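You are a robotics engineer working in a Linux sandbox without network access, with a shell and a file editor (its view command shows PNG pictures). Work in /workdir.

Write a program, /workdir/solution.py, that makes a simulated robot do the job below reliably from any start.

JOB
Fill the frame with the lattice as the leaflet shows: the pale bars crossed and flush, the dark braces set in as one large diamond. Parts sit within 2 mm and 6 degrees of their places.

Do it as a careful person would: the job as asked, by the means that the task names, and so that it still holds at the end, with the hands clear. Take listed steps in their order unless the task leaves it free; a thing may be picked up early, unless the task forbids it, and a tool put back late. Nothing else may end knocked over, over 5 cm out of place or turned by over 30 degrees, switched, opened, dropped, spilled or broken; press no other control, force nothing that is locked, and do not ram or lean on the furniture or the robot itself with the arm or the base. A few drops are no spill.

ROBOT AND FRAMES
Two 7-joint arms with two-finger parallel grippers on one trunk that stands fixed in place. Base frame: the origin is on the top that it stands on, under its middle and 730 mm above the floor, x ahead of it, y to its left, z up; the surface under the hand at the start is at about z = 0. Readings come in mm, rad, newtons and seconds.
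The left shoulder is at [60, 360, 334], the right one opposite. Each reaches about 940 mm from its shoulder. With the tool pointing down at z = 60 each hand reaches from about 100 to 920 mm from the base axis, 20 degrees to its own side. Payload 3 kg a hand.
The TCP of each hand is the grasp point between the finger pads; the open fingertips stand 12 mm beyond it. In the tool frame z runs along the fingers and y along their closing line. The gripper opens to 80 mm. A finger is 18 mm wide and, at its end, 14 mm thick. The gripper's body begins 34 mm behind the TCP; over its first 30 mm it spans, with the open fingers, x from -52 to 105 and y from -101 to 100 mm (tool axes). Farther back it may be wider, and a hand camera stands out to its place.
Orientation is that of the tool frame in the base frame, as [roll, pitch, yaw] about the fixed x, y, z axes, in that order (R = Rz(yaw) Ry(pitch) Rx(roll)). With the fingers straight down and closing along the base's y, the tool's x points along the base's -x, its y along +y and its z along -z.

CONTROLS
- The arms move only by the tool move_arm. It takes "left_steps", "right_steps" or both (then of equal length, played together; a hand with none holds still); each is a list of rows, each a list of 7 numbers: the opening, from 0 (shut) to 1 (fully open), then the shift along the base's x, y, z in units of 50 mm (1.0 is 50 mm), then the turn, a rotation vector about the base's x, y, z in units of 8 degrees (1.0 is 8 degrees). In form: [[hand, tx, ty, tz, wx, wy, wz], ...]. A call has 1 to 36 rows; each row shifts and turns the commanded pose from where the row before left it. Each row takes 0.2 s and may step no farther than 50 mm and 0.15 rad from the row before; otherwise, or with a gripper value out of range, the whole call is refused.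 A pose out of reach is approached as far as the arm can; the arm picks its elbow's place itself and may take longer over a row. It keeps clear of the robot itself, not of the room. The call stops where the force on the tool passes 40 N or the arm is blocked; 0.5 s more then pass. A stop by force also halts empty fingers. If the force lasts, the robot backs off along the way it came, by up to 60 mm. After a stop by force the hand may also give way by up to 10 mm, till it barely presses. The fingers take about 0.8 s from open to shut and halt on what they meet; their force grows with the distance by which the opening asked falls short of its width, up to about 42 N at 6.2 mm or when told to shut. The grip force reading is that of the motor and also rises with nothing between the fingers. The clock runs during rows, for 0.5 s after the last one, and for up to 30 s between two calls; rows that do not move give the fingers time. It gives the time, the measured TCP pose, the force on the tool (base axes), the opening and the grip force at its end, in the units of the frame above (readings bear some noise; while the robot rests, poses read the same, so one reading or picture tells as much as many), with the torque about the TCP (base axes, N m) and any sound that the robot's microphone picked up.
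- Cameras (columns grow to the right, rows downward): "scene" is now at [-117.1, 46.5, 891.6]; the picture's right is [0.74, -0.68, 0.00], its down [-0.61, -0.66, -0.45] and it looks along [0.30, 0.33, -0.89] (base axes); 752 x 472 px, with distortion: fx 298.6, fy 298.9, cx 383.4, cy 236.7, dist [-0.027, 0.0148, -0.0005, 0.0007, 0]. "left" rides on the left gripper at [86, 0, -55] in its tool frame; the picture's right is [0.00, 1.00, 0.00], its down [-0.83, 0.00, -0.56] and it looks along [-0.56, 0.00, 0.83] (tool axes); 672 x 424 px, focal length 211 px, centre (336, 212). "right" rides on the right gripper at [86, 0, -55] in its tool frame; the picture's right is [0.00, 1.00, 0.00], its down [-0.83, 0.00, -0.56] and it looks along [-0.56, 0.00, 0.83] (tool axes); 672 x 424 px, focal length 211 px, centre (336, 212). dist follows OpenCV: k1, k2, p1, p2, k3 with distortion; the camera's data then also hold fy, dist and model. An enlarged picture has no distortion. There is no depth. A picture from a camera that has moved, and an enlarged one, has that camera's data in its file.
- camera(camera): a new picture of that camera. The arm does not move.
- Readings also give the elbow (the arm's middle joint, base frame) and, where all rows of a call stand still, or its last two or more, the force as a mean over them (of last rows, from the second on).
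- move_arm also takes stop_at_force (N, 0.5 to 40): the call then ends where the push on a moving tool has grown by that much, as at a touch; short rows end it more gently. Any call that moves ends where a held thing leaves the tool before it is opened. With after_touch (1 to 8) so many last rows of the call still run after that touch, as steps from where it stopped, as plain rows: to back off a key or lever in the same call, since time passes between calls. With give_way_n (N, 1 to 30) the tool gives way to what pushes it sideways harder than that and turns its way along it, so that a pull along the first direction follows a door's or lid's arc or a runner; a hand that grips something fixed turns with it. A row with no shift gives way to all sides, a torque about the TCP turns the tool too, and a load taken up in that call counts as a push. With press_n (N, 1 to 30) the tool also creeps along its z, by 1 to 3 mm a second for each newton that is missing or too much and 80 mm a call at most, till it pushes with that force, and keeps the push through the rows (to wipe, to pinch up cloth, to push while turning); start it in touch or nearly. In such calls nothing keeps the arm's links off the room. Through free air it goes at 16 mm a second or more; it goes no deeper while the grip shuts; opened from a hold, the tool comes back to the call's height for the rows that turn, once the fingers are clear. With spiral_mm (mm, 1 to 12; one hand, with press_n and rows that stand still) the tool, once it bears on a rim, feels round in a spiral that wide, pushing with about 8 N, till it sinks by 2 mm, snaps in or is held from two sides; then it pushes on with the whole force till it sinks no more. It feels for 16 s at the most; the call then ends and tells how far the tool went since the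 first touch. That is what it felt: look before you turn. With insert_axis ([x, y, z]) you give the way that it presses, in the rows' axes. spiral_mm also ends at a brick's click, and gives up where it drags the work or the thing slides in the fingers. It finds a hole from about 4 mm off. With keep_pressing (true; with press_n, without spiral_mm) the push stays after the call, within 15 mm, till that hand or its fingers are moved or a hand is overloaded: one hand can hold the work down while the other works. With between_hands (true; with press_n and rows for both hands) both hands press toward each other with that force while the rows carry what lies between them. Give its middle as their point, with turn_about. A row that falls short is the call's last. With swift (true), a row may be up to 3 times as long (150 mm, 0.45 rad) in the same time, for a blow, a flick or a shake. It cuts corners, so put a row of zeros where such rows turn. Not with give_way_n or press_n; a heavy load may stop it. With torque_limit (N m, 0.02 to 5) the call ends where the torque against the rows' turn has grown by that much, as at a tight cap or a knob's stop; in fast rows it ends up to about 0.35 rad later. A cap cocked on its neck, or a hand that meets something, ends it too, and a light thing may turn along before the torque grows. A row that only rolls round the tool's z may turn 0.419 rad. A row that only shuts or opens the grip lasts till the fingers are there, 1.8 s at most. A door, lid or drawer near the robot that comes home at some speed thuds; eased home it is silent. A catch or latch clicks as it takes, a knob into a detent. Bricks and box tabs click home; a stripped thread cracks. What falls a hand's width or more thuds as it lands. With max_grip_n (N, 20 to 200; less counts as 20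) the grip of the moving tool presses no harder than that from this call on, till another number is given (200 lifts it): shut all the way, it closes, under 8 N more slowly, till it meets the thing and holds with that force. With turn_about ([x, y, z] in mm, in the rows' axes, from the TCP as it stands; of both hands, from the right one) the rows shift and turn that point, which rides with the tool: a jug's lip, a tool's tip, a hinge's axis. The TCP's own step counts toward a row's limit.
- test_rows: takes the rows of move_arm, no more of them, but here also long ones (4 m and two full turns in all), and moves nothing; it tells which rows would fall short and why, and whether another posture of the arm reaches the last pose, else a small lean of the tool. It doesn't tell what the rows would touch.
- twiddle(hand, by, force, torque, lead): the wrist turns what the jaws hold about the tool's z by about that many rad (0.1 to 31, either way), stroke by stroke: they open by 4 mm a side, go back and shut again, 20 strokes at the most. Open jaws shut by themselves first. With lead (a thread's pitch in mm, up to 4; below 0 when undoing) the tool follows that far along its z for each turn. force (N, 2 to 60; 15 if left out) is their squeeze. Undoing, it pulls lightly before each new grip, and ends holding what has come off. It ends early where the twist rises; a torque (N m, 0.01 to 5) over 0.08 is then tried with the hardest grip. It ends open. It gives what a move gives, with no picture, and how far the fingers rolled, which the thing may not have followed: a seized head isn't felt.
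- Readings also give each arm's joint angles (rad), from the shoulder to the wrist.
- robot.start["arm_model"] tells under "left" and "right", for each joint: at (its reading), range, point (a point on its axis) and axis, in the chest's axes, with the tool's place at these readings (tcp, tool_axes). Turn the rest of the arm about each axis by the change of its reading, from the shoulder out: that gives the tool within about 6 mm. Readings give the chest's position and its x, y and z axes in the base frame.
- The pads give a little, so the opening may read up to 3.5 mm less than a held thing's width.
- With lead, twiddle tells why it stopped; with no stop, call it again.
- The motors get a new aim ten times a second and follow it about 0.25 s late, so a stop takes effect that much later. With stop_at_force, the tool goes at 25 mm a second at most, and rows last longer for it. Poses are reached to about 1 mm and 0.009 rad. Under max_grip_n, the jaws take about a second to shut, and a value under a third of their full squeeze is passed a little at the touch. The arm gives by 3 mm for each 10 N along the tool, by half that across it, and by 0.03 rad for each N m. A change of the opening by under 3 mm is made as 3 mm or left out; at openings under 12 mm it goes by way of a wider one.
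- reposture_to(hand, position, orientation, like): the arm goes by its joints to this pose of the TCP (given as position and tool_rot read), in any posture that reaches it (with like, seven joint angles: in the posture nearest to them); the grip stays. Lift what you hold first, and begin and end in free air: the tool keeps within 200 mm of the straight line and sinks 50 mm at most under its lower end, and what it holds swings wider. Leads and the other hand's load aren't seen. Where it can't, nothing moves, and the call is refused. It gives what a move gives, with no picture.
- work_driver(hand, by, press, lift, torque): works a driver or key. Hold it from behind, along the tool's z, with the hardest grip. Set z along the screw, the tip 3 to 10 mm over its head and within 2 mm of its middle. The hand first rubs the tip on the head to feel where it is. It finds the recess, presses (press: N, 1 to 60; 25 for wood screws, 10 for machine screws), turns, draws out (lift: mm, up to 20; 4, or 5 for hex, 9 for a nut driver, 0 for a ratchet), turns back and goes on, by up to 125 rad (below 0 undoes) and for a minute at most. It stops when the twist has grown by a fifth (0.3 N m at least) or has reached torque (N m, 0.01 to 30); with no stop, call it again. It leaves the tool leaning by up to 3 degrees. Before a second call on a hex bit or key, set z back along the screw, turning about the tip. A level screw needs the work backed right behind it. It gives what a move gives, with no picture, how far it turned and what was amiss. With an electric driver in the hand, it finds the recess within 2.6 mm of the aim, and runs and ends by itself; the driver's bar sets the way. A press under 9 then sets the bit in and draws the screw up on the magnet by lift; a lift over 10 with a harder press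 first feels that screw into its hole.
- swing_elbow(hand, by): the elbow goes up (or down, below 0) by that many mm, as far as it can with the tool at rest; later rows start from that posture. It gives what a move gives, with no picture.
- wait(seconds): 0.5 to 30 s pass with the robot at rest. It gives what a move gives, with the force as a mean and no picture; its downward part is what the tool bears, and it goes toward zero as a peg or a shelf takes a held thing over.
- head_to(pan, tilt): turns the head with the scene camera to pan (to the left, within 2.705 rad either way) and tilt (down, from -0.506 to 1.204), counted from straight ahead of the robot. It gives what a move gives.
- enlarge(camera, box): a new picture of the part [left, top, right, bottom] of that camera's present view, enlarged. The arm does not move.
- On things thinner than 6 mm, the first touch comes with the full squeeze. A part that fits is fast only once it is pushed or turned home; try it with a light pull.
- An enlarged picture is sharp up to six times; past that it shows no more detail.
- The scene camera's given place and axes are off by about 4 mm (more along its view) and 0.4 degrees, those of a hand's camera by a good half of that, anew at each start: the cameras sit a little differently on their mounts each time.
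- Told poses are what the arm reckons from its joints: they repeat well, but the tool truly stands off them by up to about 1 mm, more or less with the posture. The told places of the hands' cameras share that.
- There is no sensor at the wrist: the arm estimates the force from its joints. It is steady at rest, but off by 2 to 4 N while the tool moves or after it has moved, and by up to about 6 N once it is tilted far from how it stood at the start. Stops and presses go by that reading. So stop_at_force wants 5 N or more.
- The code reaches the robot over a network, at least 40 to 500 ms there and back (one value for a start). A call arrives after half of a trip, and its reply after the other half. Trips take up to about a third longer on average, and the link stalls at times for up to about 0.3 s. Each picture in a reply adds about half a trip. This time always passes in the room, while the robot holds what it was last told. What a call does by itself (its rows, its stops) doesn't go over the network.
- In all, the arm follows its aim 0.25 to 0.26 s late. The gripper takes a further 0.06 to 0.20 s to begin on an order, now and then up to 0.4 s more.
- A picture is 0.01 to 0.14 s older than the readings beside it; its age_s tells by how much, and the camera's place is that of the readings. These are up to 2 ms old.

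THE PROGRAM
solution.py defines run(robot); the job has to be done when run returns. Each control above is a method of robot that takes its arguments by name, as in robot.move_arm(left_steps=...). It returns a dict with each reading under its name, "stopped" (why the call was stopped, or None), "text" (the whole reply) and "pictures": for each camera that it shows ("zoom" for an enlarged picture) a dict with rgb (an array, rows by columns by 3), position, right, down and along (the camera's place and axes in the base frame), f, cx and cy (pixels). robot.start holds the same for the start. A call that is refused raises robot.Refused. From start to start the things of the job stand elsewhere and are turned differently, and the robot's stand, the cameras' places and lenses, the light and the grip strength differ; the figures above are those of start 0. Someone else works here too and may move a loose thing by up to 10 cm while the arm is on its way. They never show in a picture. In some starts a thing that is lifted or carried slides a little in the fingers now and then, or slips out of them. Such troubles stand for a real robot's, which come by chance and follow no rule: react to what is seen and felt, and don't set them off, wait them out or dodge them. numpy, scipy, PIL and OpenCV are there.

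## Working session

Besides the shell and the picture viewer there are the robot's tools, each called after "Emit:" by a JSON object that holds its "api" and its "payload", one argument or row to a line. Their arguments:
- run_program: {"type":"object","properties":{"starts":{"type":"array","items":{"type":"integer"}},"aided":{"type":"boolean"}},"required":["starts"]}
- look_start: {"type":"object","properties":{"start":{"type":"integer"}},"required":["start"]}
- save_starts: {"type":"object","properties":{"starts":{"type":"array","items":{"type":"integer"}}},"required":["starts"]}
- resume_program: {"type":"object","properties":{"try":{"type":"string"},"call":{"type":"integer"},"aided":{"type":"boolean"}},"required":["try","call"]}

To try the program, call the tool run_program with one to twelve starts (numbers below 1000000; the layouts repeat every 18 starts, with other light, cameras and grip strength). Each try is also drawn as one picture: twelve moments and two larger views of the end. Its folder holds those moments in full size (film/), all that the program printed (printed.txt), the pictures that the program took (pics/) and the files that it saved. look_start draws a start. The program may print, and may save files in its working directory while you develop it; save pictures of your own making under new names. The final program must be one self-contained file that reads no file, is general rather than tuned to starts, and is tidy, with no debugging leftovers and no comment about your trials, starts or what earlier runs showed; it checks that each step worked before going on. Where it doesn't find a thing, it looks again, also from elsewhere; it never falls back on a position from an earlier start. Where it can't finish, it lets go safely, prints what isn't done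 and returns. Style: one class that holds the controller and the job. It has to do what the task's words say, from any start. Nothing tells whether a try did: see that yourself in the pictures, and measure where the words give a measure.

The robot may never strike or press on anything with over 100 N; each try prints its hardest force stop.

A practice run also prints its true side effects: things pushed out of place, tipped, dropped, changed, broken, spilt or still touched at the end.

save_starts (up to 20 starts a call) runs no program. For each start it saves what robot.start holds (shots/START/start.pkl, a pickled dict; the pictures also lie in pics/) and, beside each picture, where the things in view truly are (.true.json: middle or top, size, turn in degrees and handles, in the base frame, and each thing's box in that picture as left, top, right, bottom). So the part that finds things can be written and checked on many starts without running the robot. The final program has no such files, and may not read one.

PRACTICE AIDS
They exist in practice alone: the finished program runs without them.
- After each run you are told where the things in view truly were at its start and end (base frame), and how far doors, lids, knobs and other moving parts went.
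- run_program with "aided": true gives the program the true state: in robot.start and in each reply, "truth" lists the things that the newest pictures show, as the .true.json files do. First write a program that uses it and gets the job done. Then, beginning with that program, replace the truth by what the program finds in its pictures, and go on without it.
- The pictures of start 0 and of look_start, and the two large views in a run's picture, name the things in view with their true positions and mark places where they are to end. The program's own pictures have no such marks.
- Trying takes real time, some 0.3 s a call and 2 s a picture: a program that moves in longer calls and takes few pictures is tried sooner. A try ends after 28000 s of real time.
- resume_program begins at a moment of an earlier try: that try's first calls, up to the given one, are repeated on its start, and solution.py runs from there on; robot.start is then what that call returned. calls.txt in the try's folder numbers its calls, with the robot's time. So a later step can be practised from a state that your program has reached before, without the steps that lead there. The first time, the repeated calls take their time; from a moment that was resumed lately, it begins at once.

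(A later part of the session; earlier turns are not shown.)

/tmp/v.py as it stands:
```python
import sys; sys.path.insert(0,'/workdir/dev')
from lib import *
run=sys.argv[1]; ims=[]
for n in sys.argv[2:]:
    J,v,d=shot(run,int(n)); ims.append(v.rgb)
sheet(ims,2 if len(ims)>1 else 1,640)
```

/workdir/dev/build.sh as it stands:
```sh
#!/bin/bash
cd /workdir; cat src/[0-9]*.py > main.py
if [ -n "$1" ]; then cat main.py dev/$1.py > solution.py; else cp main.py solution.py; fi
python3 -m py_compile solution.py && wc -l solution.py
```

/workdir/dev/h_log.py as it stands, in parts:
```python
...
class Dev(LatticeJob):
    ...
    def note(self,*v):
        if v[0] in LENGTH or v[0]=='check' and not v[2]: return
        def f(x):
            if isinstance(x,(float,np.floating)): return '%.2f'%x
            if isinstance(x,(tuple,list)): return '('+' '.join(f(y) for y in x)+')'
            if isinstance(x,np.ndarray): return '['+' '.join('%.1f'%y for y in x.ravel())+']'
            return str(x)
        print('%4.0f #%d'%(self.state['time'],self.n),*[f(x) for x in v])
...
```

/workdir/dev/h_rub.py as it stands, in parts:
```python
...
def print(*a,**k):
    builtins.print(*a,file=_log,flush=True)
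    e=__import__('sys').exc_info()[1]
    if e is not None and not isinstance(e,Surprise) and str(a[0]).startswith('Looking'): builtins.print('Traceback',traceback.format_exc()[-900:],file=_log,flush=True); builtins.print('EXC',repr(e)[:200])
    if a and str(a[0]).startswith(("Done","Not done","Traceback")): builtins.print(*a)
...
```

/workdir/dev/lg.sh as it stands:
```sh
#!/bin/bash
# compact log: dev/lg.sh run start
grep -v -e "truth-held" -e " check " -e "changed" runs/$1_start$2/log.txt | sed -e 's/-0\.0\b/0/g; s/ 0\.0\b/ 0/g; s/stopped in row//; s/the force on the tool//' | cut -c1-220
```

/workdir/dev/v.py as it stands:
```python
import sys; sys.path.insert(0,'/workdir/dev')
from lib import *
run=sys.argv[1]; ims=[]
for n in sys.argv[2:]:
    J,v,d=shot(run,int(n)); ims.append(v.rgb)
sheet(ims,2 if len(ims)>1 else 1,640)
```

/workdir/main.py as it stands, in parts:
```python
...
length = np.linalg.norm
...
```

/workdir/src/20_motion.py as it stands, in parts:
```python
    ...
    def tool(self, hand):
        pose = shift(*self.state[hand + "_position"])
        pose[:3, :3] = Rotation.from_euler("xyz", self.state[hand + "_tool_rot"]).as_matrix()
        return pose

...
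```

View /workdir/runs/047_start199/film.png

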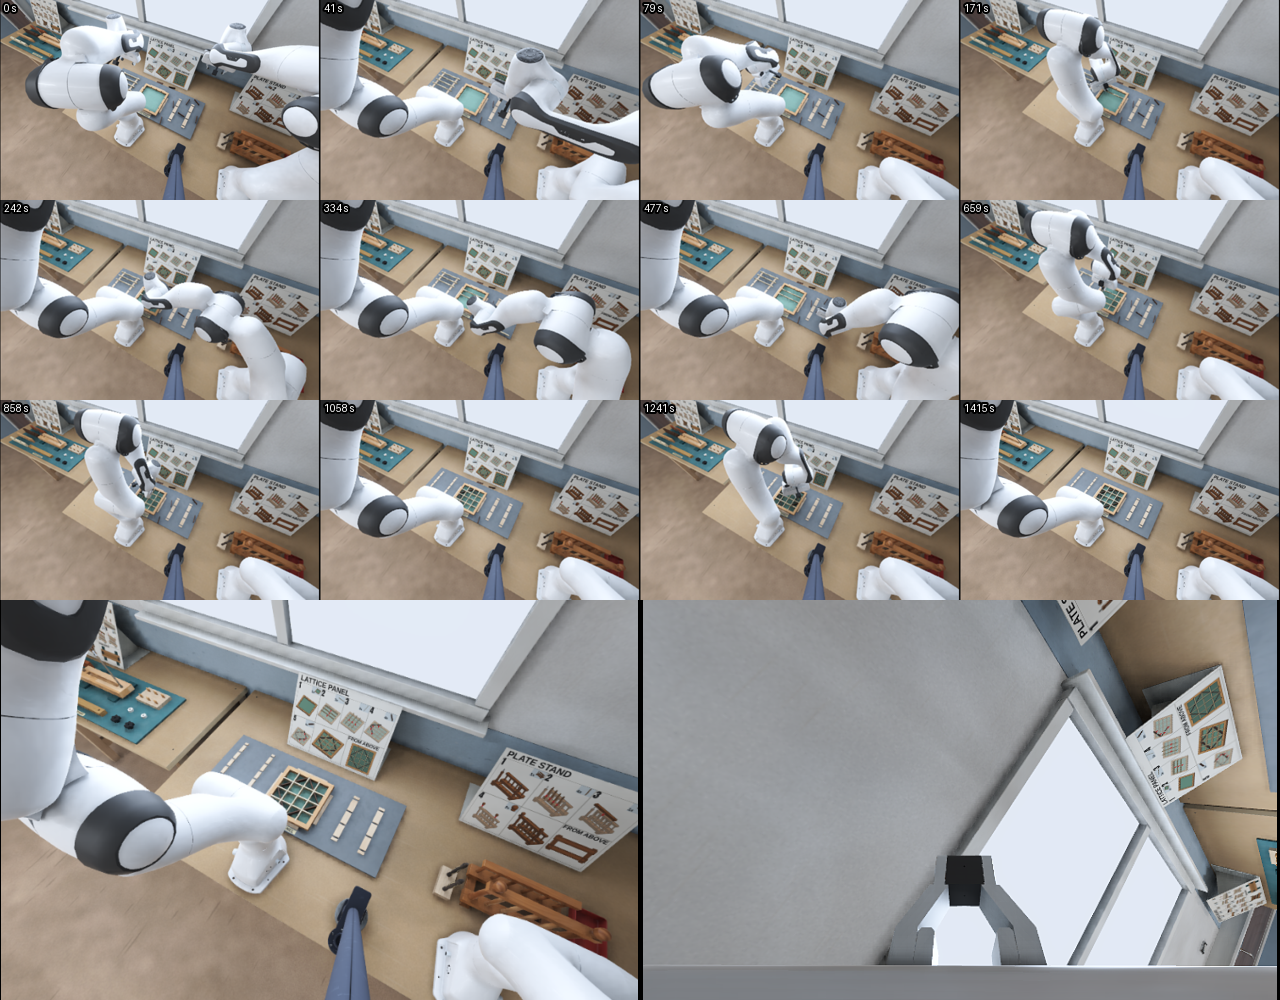

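```bash
cd /workdir; dev/lg.sh 047 199 | awk '$1>=300 && $1<=440' | cut -c1-200 | head -70; grep -n "" runs/047_start199/calls.txt | awk -F: '{print $0}' | sed -n 1,3p; cat dev/h_log.py
```

```text
 305 #23 REFUSED left [117.7 23.2 63.1 -117.5 -117.5 -18.7]
 305 #23 REFUSED left [92.7 -1.8 63.1 -117.5 -117.5 -18.7]
 318 #23 set_down left [167.7 74.9 19.0]
 318 #23 plan (right bar [167.7 74.9 19.0 0 0 -90.0] 925 4.24)
 331 #24 look bar [-0.3 0.2 0 0 0 -0.3] 0.91
 350 #24 level -3.75 (0.20 1.00 -0.40) 16.00
 352 #24    stop right None [5.6 -10.9 0.3] (0.60 -10.00 -0.90)
 352 #25 measure [-1.5 11.7 0.2 0 -0.1 -0.5] [0.2 0.2 0.1 -0.1 0 -0.7] 1.05 0.98
 353 #25    stop right None [4.0 -7.5 1.1] (0.00 0.10 -1.40)
 356 #25 insert 14.99 [-1.7 -1.6 -15.7 0.6 0.5 0.5] (-0.30 -5.00 0.60) 1.84
 361 #25 level 3.24 (0.20 0.60 -0.20) 9.60
 362 #25    stop right None [7.4 -11.3 -1.5] (0.90 0.20 -1.40)
 362 #26 measure [-1.6 5.6 0.3 0 -0.1 -0.4] [-0.9 -0.2 0 0 0 0.2] 1.15 1.00
 363 #26    stop right None [8.1 11.9 -2.5] (1.10 0.20 -1.30)
 370 #26 insert 11.68 [-6.5 -0.5 -9.9 0 0.1 -0.1] (0.50 0.70 0.30) 0.00
 376 #26 level -3.88 (0.00 0.20 1.00) 9.60
 377 #26    stop right None [7.1 -12.7 -2.3] (0.50 -8.60 -1.10)
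 377 #27 measure [-2.6 16.6 0 0 -0.1 -0.5] [-1.2 -0.1 0 0 0 0.1] -0.33 0.62
 378 #27    stop right None [7.1 -39.6 -2.2] (-0.20 -14.00 -0.20)
 378 #28 measure [-2.4 16.9 -0.2 0 -0.1 -0.5] [-1.0 -0.1 0 0 0 0.1] -0.33 0.62
 380 #28    stop right None [6.1 -36.2 -0.3] (-0.10 1.20 -0.60)
 380 #29 measure False [-11.5 0 0 0 0 0] 0.32 0.12
 436 #37 frame [-2.7 16.0 0.1 -0.1 -0.2 -0.1]
 436 #37 survey (4 8) [289.6 366.0 0 0 0 0]
 436 #37 plan (right bar [167.8 66.5 19.0 0 0 90.1] 0 20.49)
1:1 1.9 s move_arm
2:2 4.7 s reposture_to
3:3 6.7 s move_arm

import pickle, builtins, traceback, time as _time
np.set_printoptions(suppress=True,precision=1,linewidth=200)
_log=open("log.txt","w")
def print(*a,**k):
    builtins.print(*a,file=_log,flush=True)
    e=__import__('sys').exc_info()[1]
    if e is not None and not isinstance(e,Surprise) and str(a[0]).startswith('Looking'): builtins.print('Traceback',traceback.format_exc()[-900:],file=_log,flush=True); builtins.print('EXC',repr(e)[:200])
    if a and str(a[0]).startswith(("Done","Not done","Traceback")): builtins.print(*a)
class Dev(LatticeJob):
    n=0; truth=[]
    def note(self,*v):
        if v[0] in LENGTH or v[0]=='check' and not v[2]: return
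        def f(x):
            if isinstance(x,(float,np.floating)): return '%.2f'%x
            if isinstance(x,(tuple,list)): return '('+' '.join(f(y) for y in x)+')'
            if isinstance(x,np.ndarray): return '['+' '.join('%.1f'%y for y in x.ravel())+']'
            return str(x)
        print('%4.0f #%d'%(self.state['time'],self.n),*[f(x) for x in v])
    def photo(self,hand,box=None):
        r=self.robot.camera(camera=hand) if box is None else self.robot.enlarge(camera=hand,box=box)
        p=list(r['pictures'].values())[0]; self.n+=1; self.truth=r.get('truth') or []
        ok,jpg=cv2.imencode('.png',p['rgb'])
        pickle.dump(dict(hand=hand,pic={**p,'rgb':None},png=jpg,truth=r.get('truth'),tool=self.tool(hand),
             job={k:getattr(self,k) for k in ('frame','parts','leaflet_foot','mount','tint','held','places')}),open('v%03d.pkl'%self.n,'wb'))
        return self.as_view(hand,p,self.tool(hand))
    def near(self,P):
        T=[t for t in self.truth if t['name'] in('notched bar','pointed brace')]
        if T:
            t=min(T,key=lambda t:length(t['centre']-P)); return (np.array(t['centre'])-P,t['yaw'],t['tilt'])
    def measure(self,hand,t):
        r=super().measure(hand,t)
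        if self.truth: self.note('   truth-held',self.near((self.tool(hand)@self.held[hand].seat)[:3,3]))
        return r
    def survey(self):
        super().survey(); self.note('survey',[sum(p.kind==k for p in self.parts) for k in LENGTH],unscrew(self.frame))
    def travel(self,hand,goal,*a,**k):
        r=super().travel(hand,goal,*a,**k)
        if not r: self.note('REFUSED',hand,unscrew(goal))
        return r
    def move(self,hand,poses,*a,**k):
        r=super().move(hand,poses,*a,**k)
        if not r: self.note('   stop',hand,str(self.state['stopped']).replace('the force on the tool','F').replace('stopped in ','')[:150 if 'force on' not in str(self.state['stopped']) else 34],self.tool(hand)[:3,3]-poses[-1][:3,3],self.state[hand+'_force'])
        return r
    def set_down(self,hand,places):
        super().set_down(hand,places); self.note('set_down',hand,self.parts[-1].pose[:3,3])
    def hand_over(self,giver,place):
        r=super().hand_over(giver,place); self.note('hand_over',giver,r); return r
def run(robot):
    try: Dev(robot).run()
    except Exception: print(traceback.format_exc())
```

```bash
cd /workdir; python3 dev/v.py 047_start199 24 25 26 27 28 29; awk '$2>=330 && $2<=385' runs/047_start199/calls.txt | head -50
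```

```text
175 331.1 s move_arm
176 331.3 s enlarge
177 332.6 s move_arm
178 334.4 s move_arm
179 335.6 s move_arm
180 337.3 s move_arm
181 337.4 s test_rows
182 345.7 s move_arm
183 346.5 s move_arm
184 347.7 s move_arm
185 350.4 s move_arm
186 351.7 s move_arm
187 351.8 s enlarge
188 353.0 s move_arm
189 356.0 s move_arm
190 357.2 s move_arm
191 358.4 s move_arm
192 361.2 s move_arm
193 362.3 s move_arm
194 362.4 s enlarge
195 363.4 s move_arm
196 369.9 s move_arm
197 371.1 s move_arm
198 372.1 s move_arm
199 375.6 s move_arm
200 376.6 s move_arm
201 376.7 s enlarge
202 377.7 s move_arm
203 377.8 s enlarge
204 379.8 s move_arm
205 379.9 s enlarge
206 381.7 s move_arm
207 382.2 s test_rows
```

View /tmp/a.png

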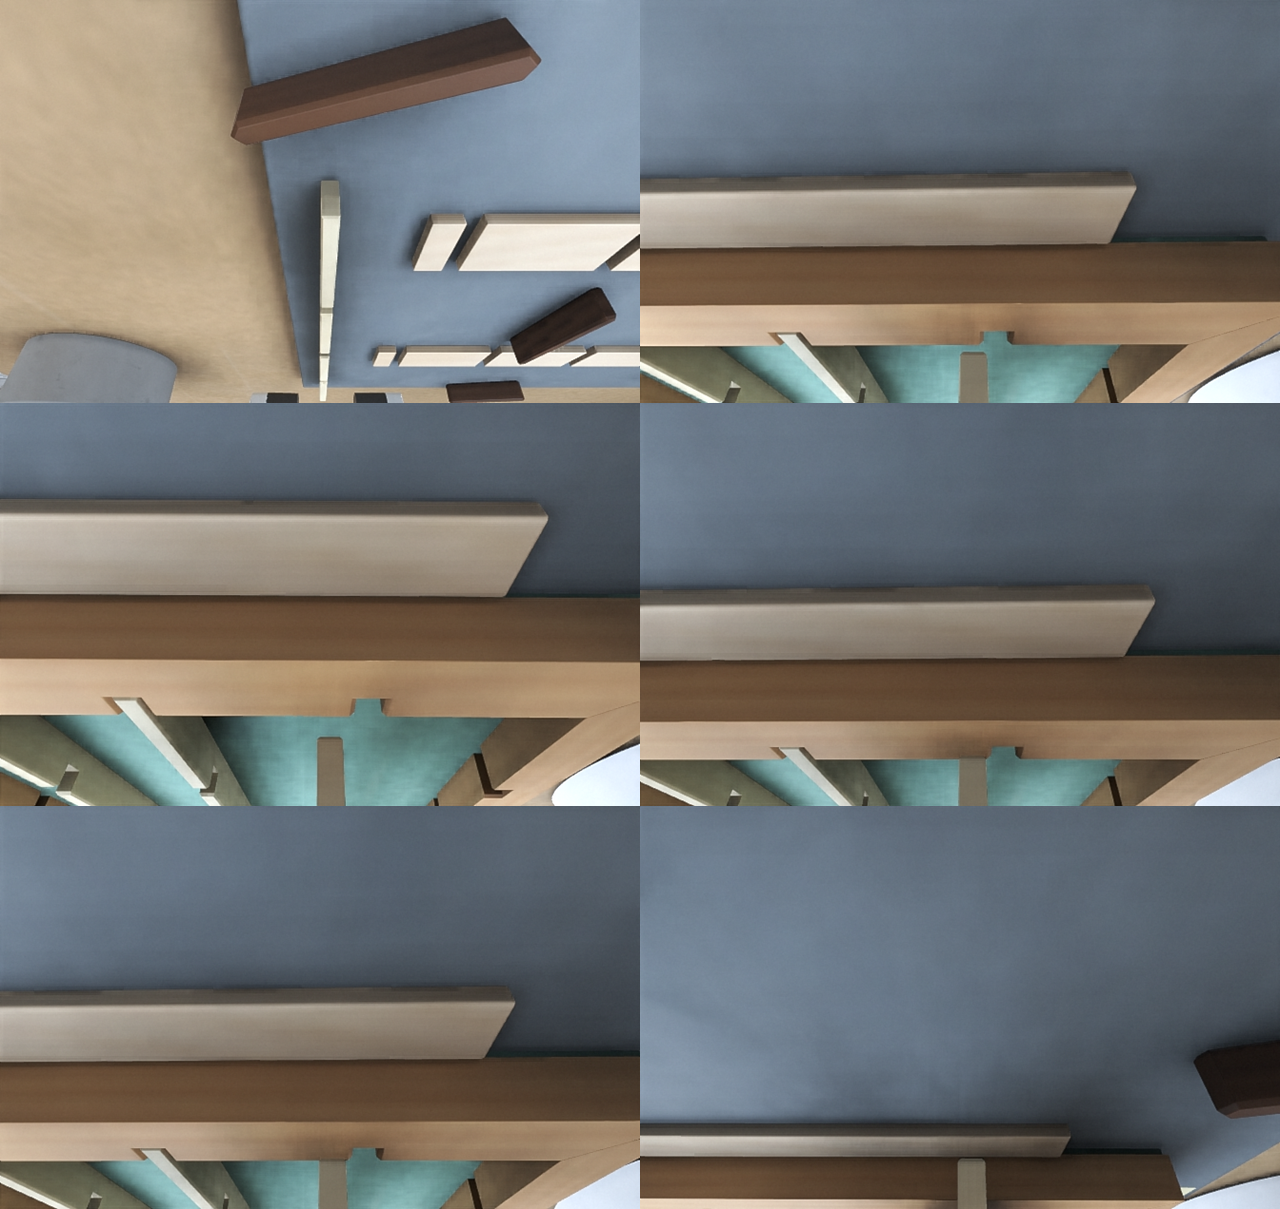

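```bash
cd /workdir; for d in runs/0{25,39,42,44,46,47}_start*; do awk -v d=$d '{ if (prev ~ /stop (left|right) None/ && ($3=="measure"||$3=="insert"||$3=="look"||$3=="shove")) print d, substr(prev,1,90), "=>", $3,$4; prev=$0 }' $d/log.txt; done | sed 's/runs\///' | cut -c1-150
```

```text
025_start108  692 #46    stop right None [88.1 371.2 -271.3] (0.40 -0.20 0.70) => look brace
025_start109  351 #25    stop right None [4.1 -7.4 0.6] (2.10 1.10 0.70) => measure [-0.5
039_start121  833 #40    stop right None [47.0 181.8 -69.4] (-1.40 -0.30 -1.90) => look brace
042_start139  372 #24    stop right None [5.2 -7.3 0.2] (-1.30 0.70 -0.40) => measure [0.7
044_start121  824 #39    stop right None [99.1 396.4 -238.3] (0.00 -0.30 -0.20) => look brace
046_start198  856 #49    stop right None [88.1 371.7 -287.0] (-0.40 -0.70 1.20) => look brace
046_start199  598 #47    stop right None [4.2 -7.3 0.9] (-0.40 0.40 -1.70) => measure [0.1
046_start199 1139 #70    stop right None [98.2 395.5 -250.9] (-0.10 0.20 -1.70) => look brace
047_start199  352 #24    stop right None [5.6 -10.9 0.3] (0.60 -10.00 -0.90) => measure [-1.5
047_start199  362 #25    stop right None [7.4 -11.3 -1.5] (0.90 0.20 -1.40) => measure [-1.6
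047_start199  377 #26    stop right None [7.1 -12.7 -2.3] (0.50 -8.60 -1.10) => measure [-2.6
047_start199  378 #27    stop right None [7.1 -39.6 -2.2] (-0.20 -14.00 -0.20) => measure [-2.4
047_start199  380 #28    stop right None [6.1 -36.2 -0.3] (-0.10 1.20 -0.60) => measure False
047_start211  454 #25    stop right None [4.9 -7.2 0.6] (-0.60 -1.40 0.30) => measure [0.2
047_start211  467 #26    stop right None [4.5 -7.3 -0.0] (-0.70 -1.50 1.60) => measure [0.2
047_start211 1037 #41    stop right None [48.2 183.2 -69.2] (0.00 -0.10 0.50) => look brace
```

```bash
cd /workdir; for d in runs/0{25,39,42,44,46,47}_start*; do grep -h " frame " $d/log.txt | grep -v Looking | awk -v d=$d '{gsub(/[\[\]]/,""); if ($4>3||$4<-3||$5>3||$5<-3) print d,$0}'; done | cut -c1-120; for d in runs/0{25,39,42,44,46,47}_start*; do grep -h "Looking" $d/log.txt; done | sed 's/left/X/;s/right/X/' | sort | uniq -c | sort -rn
```

```text
runs/044_start171  587 #53 frame -41.9 -114.0 -0.2 0.1 -0.1 0.1
runs/047_start199  436 #37 frame -2.7 16.0 0.1 -0.1 -0.2 -0.1
     18 Looking again: the X hand does not hold its brace.
     11 Looking again: the X hand does not hold its bar.
      6 Looking again: the top of the frame is not where it should be.
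      6 Looking again: the X arm was held up on its way.
      3 Looking again: the fingers met something above a brace.
      2 Looking again: no bar is within reach.
      2 Looking again: a bar has slid in the fingers, or the top of the frame is not there.
      1 Looking again: the bar in the hand, or the frame, is not to be made out.
      1 Looking again: a bar is not where it was.
      1 Looking again: a bar does not go into its place.
```

```bash
cd /workdir; cat dev/ed.py; cp -r src dev/src_047; python3 - <<'E'
import re
p='dev/h_log.py'; s=open(p).read()
s=s.replace("        return r\n    def set_down","        elif not k.get('stop_at_force') and not k.get('press_n') and length(self.tool(hand)[:3,3]-poses[-1][:3,3])>2.2: self.note('   short',hand,__import__('sys')._getframe(1).f_code.co_name,__import__('sys')._getframe(2).f_code.co_name,self.tool(hand)[:3,3]-poses[-1][:3,3],self.state[hand+'_force'],self.readings[hand])\n        return r\n    def set_down")
open(p,'w').write(s)
E
dev/build.sh h_log
```

```text
import re
def sub(f,a,b,n=1):
    f='/workdir/'+f
    s=open(f).read(); assert s.count(a)>=1,(f,a); open(f,'w').write(s.replace(a,b) if n==0 else s.replace(a,b,n))
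def fn(f,name,text):
    """replace method name (with decorator) in file f by text"""
    f='/workdir/'+f; s=open(f).read()
    m=re.search(r'(    @staticmethod\n)?    def %s\(.*?(?=^    (?:def |@|# ---)|\Z)'%name,s,re.S|re.M); assert m,name
    open(f,'w').write(s[:m.start()]+(text.strip('\n')+'\n\n' if text.strip() else '')+s[m.end():])
1693 solution.py
```

Emit:
{"api": "run_program", "payload": {
  "starts": [199,211]
}}

```text
start 199: the program ran to its end; ended at 921 s after 565 calls; force stops 0; side effects: none; picture: runs/048_start199/film.png
truly, at the start (base frame, mm): notched bar middle [202.0, 586.0, 19.0], turned 86.0 degrees; notched bar middle [242.0, 620.0, 19.0], turned -90.0 degrees; notched bar middle [284.0, 620.0, 19.0], turned -90.0 degrees; notched bar middle [326.0, 620.0, 19.0], turned -90.0 degrees; notched bar middle [368.0, 620.0, 19.0], turned -90.0 degrees; notched bar middle [410.0, 620.0, 19.0], turned -90.0 degrees; pointed brace middle [299.0, -24.0, 19.0], turned 10.0 degrees; pointed brace middle [333.0, 175.0, 19.0], turned 23.0 degrees; pointed brace middle [472.0, 366.0, 3.0], turned -84.0 degrees; pointed brace middle [473.0, 253.0, 8.0], turned -79.0 degrees; pointed brace middle [283.0, 88.0, 19.0], turned 81.0 degrees; pointed brace middle [403.0, 85.0, 19.0], turned 172.0 degrees; pointed brace middle [433.0, 24.0, 19.0], turned -121.0 degrees; pointed brace middle [175.0, 197.0, 19.0], turned 13.0 degrees; lattice frame middle [293.0, 350.0, 20.0], turned -90.0 degrees; lattice panel parts board middle [305.0, 350.0, 8.0], turned -90.0 degrees
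truly, at the end (base frame, mm): notched bar middle [264.0, -53.0, 8.0], turned 0.0 degrees; notched bar middle [290.0, 373.0, 22.0], turned 90.0 degrees; notched bar middle [337.0, 372.0, 22.0], turned -90.0 degrees; notched bar middle [325.0, 641.0, 19.0], turned -90.0 degrees; notched bar middle [367.0, 641.0, 19.0], turned -90.0 degrees; notched bar middle [409.0, 641.0, 19.0], turned -90.0 degrees; pointed brace middle [294.0, -3.0, 19.0], turned 10.0 degrees; pointed brace middle [329.0, 196.0, 19.0], turned 23.0 degrees; pointed brace middle [472.0, 366.0, 3.0], turned -84.0 degrees; pointed brace middle [473.0, 253.0, 8.0], turned -79.0 degrees; pointed brace middle [279.0, 109.0, 19.0], turned 80.0 degrees; pointed brace middle [399.0, 106.0, 19.0], turned 172.0 degrees; pointed brace middle [428.0, 44.0, 19.0], turned -121.0 degrees; pointed brace middle [172.0, 219.0, 19.0], turned 13.0 degrees
Not done: 4 bars and 8 braces are not in.

start 211: the program ran to its end; ended at 1570 s after 695 calls; force stops 0; side effects: none; picture: runs/048_start211/film.png
truly, at the start (base frame, mm): notched bar middle [242.0, 620.0, 19.0], turned -90.0 degrees; notched bar middle [284.0, 620.0, 19.0], turned -90.0 degrees; notched bar middle [326.0, 620.0, 19.0], turned -90.0 degrees; notched bar middle [368.0, 620.0, 19.0], turned -90.0 degrees; notched bar middle [410.0, 620.0, 19.0], turned -90.0 degrees; pointed brace middle [429.0, 67.0, 19.0], turned -45.0 degrees; pointed brace middle [482.0, 367.0, 3.0], turned -107.0 degrees; pointed brace middle [445.0, 176.0, 19.0], turned 23.0 degrees; pointed brace middle [308.0, 212.0, 19.0], turned 164.0 degrees; pointed brace middle [151.0, 12.0, 19.0], turned -146.0 degrees; pointed brace middle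 [185.0, 116.0, 19.0], turned 176.0 degrees; pointed brace middle [166.0, 79.0, 19.0], turned 148.0 degrees; pointed brace middle [288.0, 80.0, 19.0], turned 143.0 degrees; lattice frame middle [293.0, 350.0, 20.0], turned -90.0 degrees; lattice panel leaflet middle [593.0, 377.0, 133.0], turned -89.0 degrees; split spindle middle [266.0, -235.0, 82.0], turned 10.0 degrees
truly, at the end (base frame, mm): notched bar middle [247.0, 350.0, 22.0], turned -90.0 degrees; notched bar middle [293.0, 350.0, 22.0], turned 90.0 degrees; notched bar middle [340.0, 350.0, 22.0], turned -90.0 degrees; notched bar middle [294.0, 303.0, 22.0], turned 180.0 degrees; notched bar middle [293.0, 350.0, 22.0], turned 180.0 degrees; notched bar middle [293.0, 396.0, 22.0], turned -180.0 degrees; pointed brace middle [317.0, 280.0, 22.0], turned -135.0 degrees; pointed brace middle [224.0, 326.0, 22.0], turned 135.0 degrees; pointed brace middle [363.0, 327.0, 22.0], turned 45.0 degrees; pointed brace middle [317.0, 419.0, 22.0], turned 135.0 degrees; pointed brace middle [224.0, 373.0, 22.0], turned -135.0 degrees; pointed brace middle [270.0, 280.0, 22.0], turned 135.0 degrees; pointed brace middle [270.0, 419.0, 22.0], turned -134.0 degrees; pointed brace middle [363.0, 372.0, 22.0], turned 135.0 degrees
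Done.
```

```bash
cd /workdir; dev/lg.sh 048 199 | cut -c1-170 | head -150
```

```text
  87 #17 frame [-0.3 -0.4 -0.2 -0.1 -0.4 0.2]
  87 #17 survey (6 8) [292.4 350.0 0 0 0 0.1]
  87 #17 plan (left bar [283.8 619.2 19.0 0 0 90.1] 1025 2.96)
 114 #18 look bar [0.7 0.6 0 0 0 0.2] 0.84
 127 #18 level 0.13 (-0.30 1.50 2.20) 16.00
 128 #19 measure [-0.6 -0.5 0.4 0 0 0.2] [0.3 0.3 0.2 0 -0.1 0.3] 0.84 0.99
 133 #19 insert -0.04 [-0.3 -0.1 0.2 0.2 -0.2 -0.3] (0.50 -0.10 0.10) 0.00
 155 #19 press 0.20 -0.49 left 4.52 [334.5 277.0] [357.7 249.7]
 175 #19 press 0.00 -0.49 left 4.02 [336.1 416.6] [359.2 443.9]
 175 #19 plan (left bar [242.0 618.9 19.0 0 0 90.0] 360 20.99)
 183 #20 look bar [0.8 0.4 0 0 0 0.3] 0.91
 201 #20 set_down left [167.8 74.8 19.0]
 201 #20 plan (right bar [167.8 74.8 19.0 0 0 -90.0] 125 2.52)
 214 #21 look bar [1.4 -0.1 0 0 0 -0.3] 0.88
 227 #21 level -0.32 (0.40 0.60 -1.00) 16.00
 228 #22 measure [-0.7 -0.7 0 0 -0.1 0] [0.1 -0.6 0 0.1 0 -0.1] 0.75 0.99
 233 #22 insert 0.37 [0.5 -0.4 -0.4 -0.1 0 0.1] (-0.20 0.70 -0.60) 0.00
 256 #22 press 0.10 -0.20 right 3.93 [292.5 279.3] [269.4 252.0]
 278 #22 press -0.20 -0.19 right 8.06 [292.3 425.5] [269.1 452.8]
 278 #22 plan (left bar [202.3 585.2 19.0 0 0 86.0] 755 21.51)
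 290 #23 look bar [0.6 0.2 0 0 0 0.2] 0.90
 296 #23 REFUSED left [117.8 23.1 63.0 -117.4 -117.4 -18.8]
 296 #23 REFUSED left [92.9 -1.9 63.0 -117.4 -117.4 -18.8]
 310 #23 set_down left [167.8 74.8 19.0]
 310 #23 plan (right bar [167.8 74.8 19.0 0 0 -90.0] 925 4.24)
 323 #24 look bar [-1.4 0.4 0 0 0 -0.2] 0.90
 339 #24    short right level insert [1.6 -3.8 -1.2] (-1.00 -12.70 3.70) 5
 342 #24 level -2.95 (-0.40 0.60 -0.60) 16.00
 343 #24    stop right None [6.0 -11.0 -0.5] (1.00 -11.40 -2.40)
 343 #25 measure [-1.1 12.0 -0.1 0 -0.1 -0.5] [1.7 0.3 0.1 -0.1 0 -0.9] 0.86 0.97
 344 #25    short right ease_into enter [4.1 -6.3 1.0] (0.40 0.60 -0.30) 1
 348 #25 insert 15.51 [-2.7 -1.7 -15.9 0.2 0.1 0.1] (0.20 -4.30 0.10) 0.73
 352 #25 level 2.69 (0.20 1.10 0.20) 16.00
 353 #25    stop right None [6.9 -11.6 -1.3] (-0.40 -0.50 -1.90)
 353 #26 measure [-1.3 5.8 -0.3 0 -0.1 -0.5] [-2.7 -0.3 -0.1 0 0 0.3] 1.17 1.00
 354 #26    stop right None [6.5 8.1 -0.9] (0.40 0.90 -1.10)
 358 #26 insert 16.41 [-14.6 -6.2 -11.4 0.3 0.4 0.1] (-0.40 0.00 -0.40) 0.00
 363 #26 level -0.33 (-0.30 1.10 -0.20) 16.00
 364 #26    stop right None [7.2 -11.0 -1.6] (-0.90 0.10 -0.80)
 364 #27 measure [-1.2 12.1 -0.1 0 -0.1 -0.4] [0.2 -0.1 -0.1 0 0 0.1] 1.09 1.00
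 365 #27    short right ease_into enter [6.7 1.0 -1.2] (-0.50 0.40 -0.70) 1
 369 #27 insert 16.27 [-7.8 -6.4 -14.3 0.5 0.2 0.6] (0.90 -0.70 2.10) 0.00
Looking again: a bar does not go into its place.
 426 #35 frame [-1.5 11.4 0.1 -0.1 -0.1 0]
 426 #35 survey (4 8) [290.8 361.4 0 0 0 0.1]
 426 #35 plan (right bar [167.5 61.9 19.0 0 0 90.3] 635 5.83)
 468 #36 look bar [1.6 -0.3 0 0 0 0] 0.94
 485 #36    short right level insert [0.3 -4.9 0.1] (-0.80 -14.70 3.40) 4
 487 #36 level -1.93 (-1.80 0.70 1.10) 16.00
 489 #36    stop right None [5.4 -11.2 -0.3] (0.50 -13.50 -0.50)
 489 #37 measure [-1.0 11.9 -0.1 0 -0.1 -0.5] [-0.6 -0.4 0 0 0 -0.5] -0.26 0.55
 490 #37    stop right None [5.5 -38.1 0.1] (-0.40 -12.30 -0.30)
 490 #38 measure [-1.0 11.8 0 0 -0.1 -0.4] [-0.9 -0.3 0.1 0 0 -0.4] -0.14 0.69
 492 #38    stop right None [2.9 -33.8 1.3] (1.00 0.10 -0.30)
 492 #39 measure False [11.9 0 0 0 0 0.1] 0.28 0.12
Looking again: the bar in the hand, or the frame, is not to be made out.
 505 #39 set_down right [266.5 11.3 19.0]
 542 #47 frame [-1.1 11.1 0 -0.2 0 -0.3]
 542 #47 survey (4 8) [289.7 372.4 0 0 0 -0.2]
 542 #47 plan (right bar [266.1 12.3 19.1 0 0 0] 100 20.74)
 572 #48 look bar [0 -0.2 0 0 0 -0.1] 0.88
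 591 #48 set_down right [263.1 -52.5 8.0]
 591 #48 plan (left bar [263.1 -52.5 8.0 0 0 180.0] 0 20.51)
 602 #49 look bar [0.6 -0.8 0 0 0 0.3] 0.91
 617 #49 set_down left [263.1 -52.5 8.0]
 617 #49 plan (left bar [263.1 -52.5 8.0 0 0 180.0] 0 20.51)
 619 #50 look bar [0.1 0.1 0 0 0 0.1] 0.92
 634 #50 set_down left [263.1 -52.5 8.0]
 634 #50 plan (left bar [263.1 -52.5 8.0 0 0 180.0] 0 20.51)
 636 #51 look bar [0.4 0.7 0 0 0 0.3] 0.91
 650 #51 set_down left [263.1 -52.5 8.0]
 650 #51 plan (left bar [263.1 -52.5 8.0 0 0 180.0] 0 20.51)
 652 #52 look bar [0.5 0.4 0 0 0 0] 0.93
 667 #52 set_down left [263.1 -52.5 8.0]
 667 #52 plan (left bar [263.1 -52.5 8.0 0 0 180.0] 0 20.51)
 668 #53 look bar [0.0 0.1 0 0 0 0.4] 0.92
 683 #53 set_down left [263.1 -52.5 8.0]
 683 #53 plan (left bar [263.1 -52.5 8.0 0 0 180.0] 0 20.51)
 685 #54 look bar [-0.7 -0.1 0 0 0 0] 0.91
 699 #54 set_down left [263.1 -52.5 8.0]
 699 #54 plan (left bar [263.1 -52.5 8.0 0 0 180.0] 0 20.51)
 701 #55 look bar [0.4 0.2 0 0 0 0.1] 0.93
 716 #55 set_down left [263.1 -52.5 8.0]
 716 #55 plan (left bar [263.1 -52.5 8.0 0 0 180.0] 0 20.51)
 718 #56 look bar [-1.0 -0.2 0 0 0 0.3] 0.93
 732 #56 set_down left [263.1 -52.5 8.0]
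 732 #56 plan (left bar [263.1 -52.5 8.0 0 0 180.0] 0 20.51)
 734 #57 look bar [0.2 0.5 0 0 0 0.3] 0.92
 749 #57 set_down left [263.1 -52.5 8.0]
 749 #57 plan (left bar [263.1 -52.5 8.0 0 0 180.0] 0 20.51)
 751 #58 look bar [-0.3 -0.6 0 0 0 0.3] 0.93
 765 #58 set_down left [263.1 -52.5 8.0]
 765 #58 plan (left bar [263.1 -52.5 8.0 0 0 180.0] 0 20.51)
 767 #59 look bar [-0.4 0.2 0 0 0 0.2] 0.93
 782 #59 set_down left [263.1 -52.5 8.0]
 782 #59 plan (left bar [263.1 -52.5 8.0 0 0 180.0] 0 20.51)
 784 #60 look bar [-0.2 0.5 0 0 0 0.2] 0.90
 798 #60 set_down left [263.1 -52.5 8.0]
 798 #60 plan (left bar [263.1 -52.5 8.0 0 0 180.0] 0 20.51)
 800 #61 look bar [0.8 0.2 0 0 0 0.3] 0.93
 814 #61 set_down left [263.1 -52.5 8.0]
 814 #61 plan (left bar [263.1 -52.5 8.0 0 0 180.0] 0 20.51)
 816 #62 look bar [-0.1 -0.2 0 0 0 -0.1] 0.93
 831 #62 set_down left [263.1 -52.5 8.0]
 831 #62 plan (left bar [263.1 -52.5 8.0 0 0 180.0] 0 20.51)
 833 #63 look bar [-0.4 0.2 0 0 0 0.3] 0.92
 848 #63 set_down left [263.1 -52.5 8.0]
 848 #63 plan (left bar [263.1 -52.5 8.0 0 0 180.0] 0 20.51)
 850 #64 look bar [-0.2 0.3 0 0 0 0.2] 0.92
 864 #64 set_down left [263.1 -52.5 8.0]
 864 #64 plan (left bar [263.1 -52.5 8.0 0 0 180.0] 0 20.51)
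 866 #65 look bar [0.0 0.6 0 0 0 0.4] 0.92
 881 #65 set_down left [263.1 -52.5 8.0]
 881 #65 plan (left bar [263.1 -52.5 8.0 0 0 180.0] 0 20.51)
 883 #66 look bar [0.1 0.2 0 0 0 0.2] 0.93
 897 #66 set_down left [263.1 -52.5 8.0]
 897 #66 plan (left bar [263.1 -52.5 8.0 0 0 180.0] 0 20.51)
 899 #67 look bar [0.5 0 0 0 0 0] 0.92
 914 #67 set_down left [263.1 -52.5 8.0]
Not done: 4 bars and 8 braces are not in.
```

```bash
cd /workdir; dev/lg.sh 048 211 | grep -E "short|stop|REFUSED|Looking|None" | cut -c1-170 | head -60
```

```text
 447 #24    short right ease_into measure [3.8 -6.0 1.4] (-1.00 -1.10 2.80) 1
 984 #39 REFUSED right [272.7 422.8 68.2 -158.2 -65.7 -25.1]
1015 #39    stop right None [46.7 181.5 -70.0] (-0.50 -1.10 1.20)
1201 #45 plan None
1250 #45    stop left None [15.5 -6.8 -210.2] (-0.40 1.00 -1.10)
1251 #45    stop left None [14.6 -5.9 -208.0] (0.50 1.40 -0.50)
1306 #55 plan None
```

```bash
cd /workdir; awk '$2>=322 && $2<=346' runs/048_start199/calls.txt; cat > solution.py <<'E'
import numpy as np
np.set_printoptions(suppress=True,precision=2,linewidth=200)
def run(robot):
    s=robot.start
    for k,v in s.items():
        if k.startswith(("left_","right_")): print(k,v)
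    r=robot.camera(camera="right")
    for t in r.get("truth",[]):
        if t["name"]!="pointed brace": print({k:t[k] for k in t if k in("name","centre","yaw","tilt")})
    r=robot.head_to(pan=0.75,tilt=1.0)
    r=robot.camera(camera="scene")
    r=robot.enlarge(camera="scene",box=[250,120,520,330])
    for t in r.get("truth",[]):
        if t["name"]!="pointed brace": print({k:t[k] for k in t if k in("name","centre","yaw","tilt")})
E
```

```text
175 322.7 s move_arm
176 322.9 s enlarge
177 324.2 s move_arm
178 326.0 s move_arm
179 327.2 s move_arm
180 328.9 s move_arm
181 329.0 s test_rows
182 337.3 s move_arm
183 338.1 s move_arm
184 339.4 s move_arm
185 341.9 s move_arm
186 343.2 s move_arm
187 343.3 s enlarge
188 344.4 s move_arm
```

Emit:
{"api": "resume_program", "payload": {
  "try": "048_start199",
  "call": 183,
  "aided": true
}}

```text
start 199: the program ran to its end; ended at 340 s after 4 calls; force stops 0; side effects: lattice bar0 is still touched; picture: runs/049_start199/film.png
truly, at the start (base frame, mm): notched bar middle [202.0, 586.0, 19.0], turned 86.0 degrees; notched bar middle [242.0, 620.0, 19.0], turned -90.0 degrees; notched bar middle [284.0, 620.0, 19.0], turned -90.0 degrees; notched bar middle [326.0, 620.0, 19.0], turned -90.0 degrees; notched bar middle [368.0, 620.0, 19.0], turned -90.0 degrees; notched bar middle [410.0, 620.0, 19.0], turned -90.0 degrees; pointed brace middle [299.0, -24.0, 19.0], turned 10.0 degrees; pointed brace middle [333.0, 175.0, 19.0], turned 23.0 degrees; pointed brace middle [472.0, 366.0, 3.0], turned -84.0 degrees; pointed brace middle [473.0, 253.0, 8.0], turned -79.0 degrees; pointed brace middle [283.0, 88.0, 19.0], turned 81.0 degrees; pointed brace middle [403.0, 85.0, 19.0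], turned 172.0 degrees; pointed brace middle [433.0, 24.0, 19.0], turned -121.0 degrees; pointed brace middle [175.0, 197.0, 19.0], turned 13.0 degrees; lattice frame middle [293.0, 350.0, 20.0], turned -90.0 degrees; lattice panel parts board middle [305.0, 350.0, 8.0], turned -90.0 degrees
truly, at the end (base frame, mm): notched bar middle [258.0, 347.0, 49.0], turned 90.0 degrees; notched bar middle [293.0, 351.0, 22.0], turned 90.0 degrees; notched bar middle [339.0, 351.0, 22.0], turned -90.0 degrees; notched bar middle [326.0, 620.0, 19.0], turned -90.0 degrees; notched bar middle [368.0, 620.0, 19.0], turned -90.0 degrees; notched bar middle [410.0, 620.0, 19.0], turned -90.0 degrees; pointed brace middle [299.0, -24.0, 19.0], turned 10.0 degrees; pointed brace middle [333.0, 175.0, 19.0], turned 23.0 degrees; pointed brace middle [472.0, 366.0, 3.0], turned -84.0 degrees; pointed brace middle [473.0, 253.0, 8.0], turned -79.0 degrees; pointed brace middle [283.0, 88.0, 19.0], turned 81.0 degrees; pointed brace middle [403.0, 85.0, 19.0], turned 172.0 degrees; pointed brace middle [433.0, 24.0, 19.0], turned -121.0 degrees; pointed brace middle [175.0, 197.0, 19.0], turned 13.0 degrees; lattice frame middle [293.0, 351.0, 20.0], turned -90.0 degrees; lattice panel parts board middle [305.0, 350.0, 8.0], turned -90.0 degrees
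left_position [328.3, 358.7, 888.5]
left_tool_rot [2.376, 0.608, 2.103]
left_force [-0.8, 1.4, 0.1]
left_moment [-0.37, 0.09, 0.08]
left_finger_gap 17.1
left_grip_force 0.2
left_joint angles [0.019, -0.799, -0.002, 1.6, -0.014, 1.403, -0.775]
left_elbow [-108.9, 363.8, 614.1]
right_position [258.4, 297.9, 75.9]
right_tool_rot [3.14, 0.431, -1.569]
right_force [-0.7, -2.5, 0.6]
right_moment [-0.31, -0.12, 0.08]
right_finger_gap 4.5
right_grip_force 35.4
right_joint angles [1.278, 0.691, 0.045, 1.908, 0.581, 0.152, -0.824]
right_elbow [133.1, -105.2, 525.0]
{'name': 'notched bar', 'centre': [258.0, 347.0, 49.0], 'yaw': 90.0, 'tilt': 17}
{'name': 'notched bar', 'centre': [293.0, 351.0, 22.0], 'yaw': 90.0, 'tilt': 0}
{'name': 'notched bar', 'centre': [339.0, 351.0, 22.0], 'yaw': -90.0, 'tilt': 0}
{'name': 'notched bar', 'centre': [326.0, 620.0, 19.0], 'yaw': -90.0, 'tilt': 180}
{'name': 'notched bar', 'centre': [368.0, 620.0, 19.0], 'yaw': -90.0, 'tilt': 180}
{'name': 'notched bar', 'centre': [410.0, 620.0, 19.0], 'yaw': -90.0, 'tilt': 180}
{'name': 'lattice frame', 'centre': [293.0, 351.0, 20.0], 'yaw': -90.0, 'tilt': 0}
{'name': 'lattice panel parts board', 'centre': [305.0, 350.0, 8.0], 'yaw': -90.0, 'tilt': 0}
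{'name': 'notched bar', 'centre': [258.0, 347.0, 49.0], 'yaw': 90.0, 'tilt': 17}
{'name': 'notched bar', 'centre': [293.0, 351.0, 22.0], 'yaw': 90.0, 'tilt': 0}
{'name': 'notched bar', 'centre': [339.0, 351.0, 22.0], 'yaw': -90.0, 'tilt': 0}
{'name': 'notched bar', 'centre': [326.0, 620.0, 19.0], 'yaw': -90.0, 'tilt': 180}
{'name': 'notched bar', 'centre': [368.0, 620.0, 19.0], 'yaw': -90.0, 'tilt': 180}
{'name': 'notched bar', 'centre': [410.0, 620.0, 19.0], 'yaw': -90.0, 'tilt': 180}
{'name': 'lattice frame', 'centre': [293.0, 351.0, 20.0], 'yaw': -90.0, 'tilt': 0}
{'name': 'lattice panel parts board', 'centre': [305.0, 350.0, 8.0], 'yaw': -90.0, 'tilt': 0}
```

```bash
cd /workdir; cat > solution.py <<'E'
import numpy as np
def run(robot):
    def show(tag):
        r=robot.camera(camera="right")
        P=np.array(r["right_position"]) if "right_position" in r else None
        T=[t for t in r.get("truth",[]) if t["name"]=="notched bar"]
        t=max(T,key=lambda t:t["centre"][2])
        print(tag,r.get("time"),P,t["centre"],t["tilt"],r.get("right_grip_force"))
    show("start")
    for k in range(3):
        robot.wait(seconds=4); show("wait")
    for k in range(3):
        robot.move_arm(right_steps=[[0,0,0,.9,0,0,0]]*2+[[0,0,0,-.9,0,0,0]]*2); show("shake")
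E
python3 - <<'E'
spots=(0,23,46,69,84); print(list({*spots,*(-s for s in spots)}))
E
```

```text
[0, 69, -23, -84, 46, -46, 84, 23, -69]
```

Emit:
{"api": "resume_program", "payload": {
  "try": "048_start199",
  "call": 180,
  "aided": true
}}

```text
start 199: the program ran to its end; ended at 348 s after 13 calls; force stops 0; side effects: lattice bar0 is still touched; picture: runs/050_start199/film.png
truly, at the start (base frame, mm): notched bar middle [202.0, 586.0, 19.0], turned 86.0 degrees; notched bar middle [242.0, 620.0, 19.0], turned -90.0 degrees; notched bar middle [284.0, 620.0, 19.0], turned -90.0 degrees; notched bar middle [326.0, 620.0, 19.0], turned -90.0 degrees; notched bar middle [368.0, 620.0, 19.0], turned -90.0 degrees; notched bar middle [410.0, 620.0, 19.0], turned -90.0 degrees; pointed brace middle [299.0, -24.0, 19.0], turned 10.0 degrees; pointed brace middle [333.0, 175.0, 19.0], turned 23.0 degrees; pointed brace middle [472.0, 366.0, 3.0], turned -84.0 degrees; pointed brace middle [473.0, 253.0, 8.0], turned -79.0 degrees; pointed brace middle [283.0, 88.0, 19.0], turned 81.0 degrees; pointed brace middle [403.0, 85.0, 19.0], turned 172.0 degrees; pointed brace middle [433.0, 24.0, 19.0], turned -121.0 degrees; pointed brace middle [175.0, 197.0, 19.0], turned 13.0 degrees; lattice frame middle [293.0, 350.0, 20.0], turned -90.0 degrees; lattice panel parts board middle [305.0, 350.0, 8.0], turned -90.0 degrees
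truly, at the end (base frame, mm): notched bar middle [168.0, 75.0, 64.0], turned -90.0 degrees; notched bar middle [293.0, 350.0, 22.0], turned 90.0 degrees; notched bar middle [339.0, 350.0, 22.0], turned -90.0 degrees; notched bar middle [326.0, 620.0, 19.0], turned -90.0 degrees; notched bar middle [368.0, 620.0, 19.0], turned -90.0 degrees; notched bar middle [410.0, 620.0, 19.0], turned -90.0 degrees; pointed brace middle [299.0, -24.0, 19.0], turned 10.0 degrees; pointed brace middle [333.0, 175.0, 19.0], turned 23.0 degrees; pointed brace middle [472.0, 366.0, 3.0], turned -84.0 degrees; pointed brace middle [473.0, 253.0, 8.0], turned -79.0 degrees; pointed brace middle [283.0, 88.0, 19.0], turned 81.0 degrees; pointed brace middle [403.0, 85.0, 19.0], turned 172.0 degrees; pointed brace middle [433.0, 24.0, 19.0], turned -121.0 degrees; pointed brace middle [175.0, 197.0, 19.0], turned 13.0 degrees; lattice frame middle [292.0, 350.0, 20.0], turned -90.0 degrees; lattice panel parts board middle [305.0, 350.0, 8.0], turned -90.0 degrees
start None None [168.0, 75.0, 64.0] 1 None
wait None None [168.0, 75.0, 64.0] 1 None
wait None None [168.0, 75.0, 64.0] 1 None
wait None None [168.0, 75.0, 64.0] 1 None
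shake None None [168.0, 75.0, 64.0] 0 None
shake None None [168.0, 76.0, 64.0] 0 None
shake None None [168.0, 75.0, 64.0] 0 None
```

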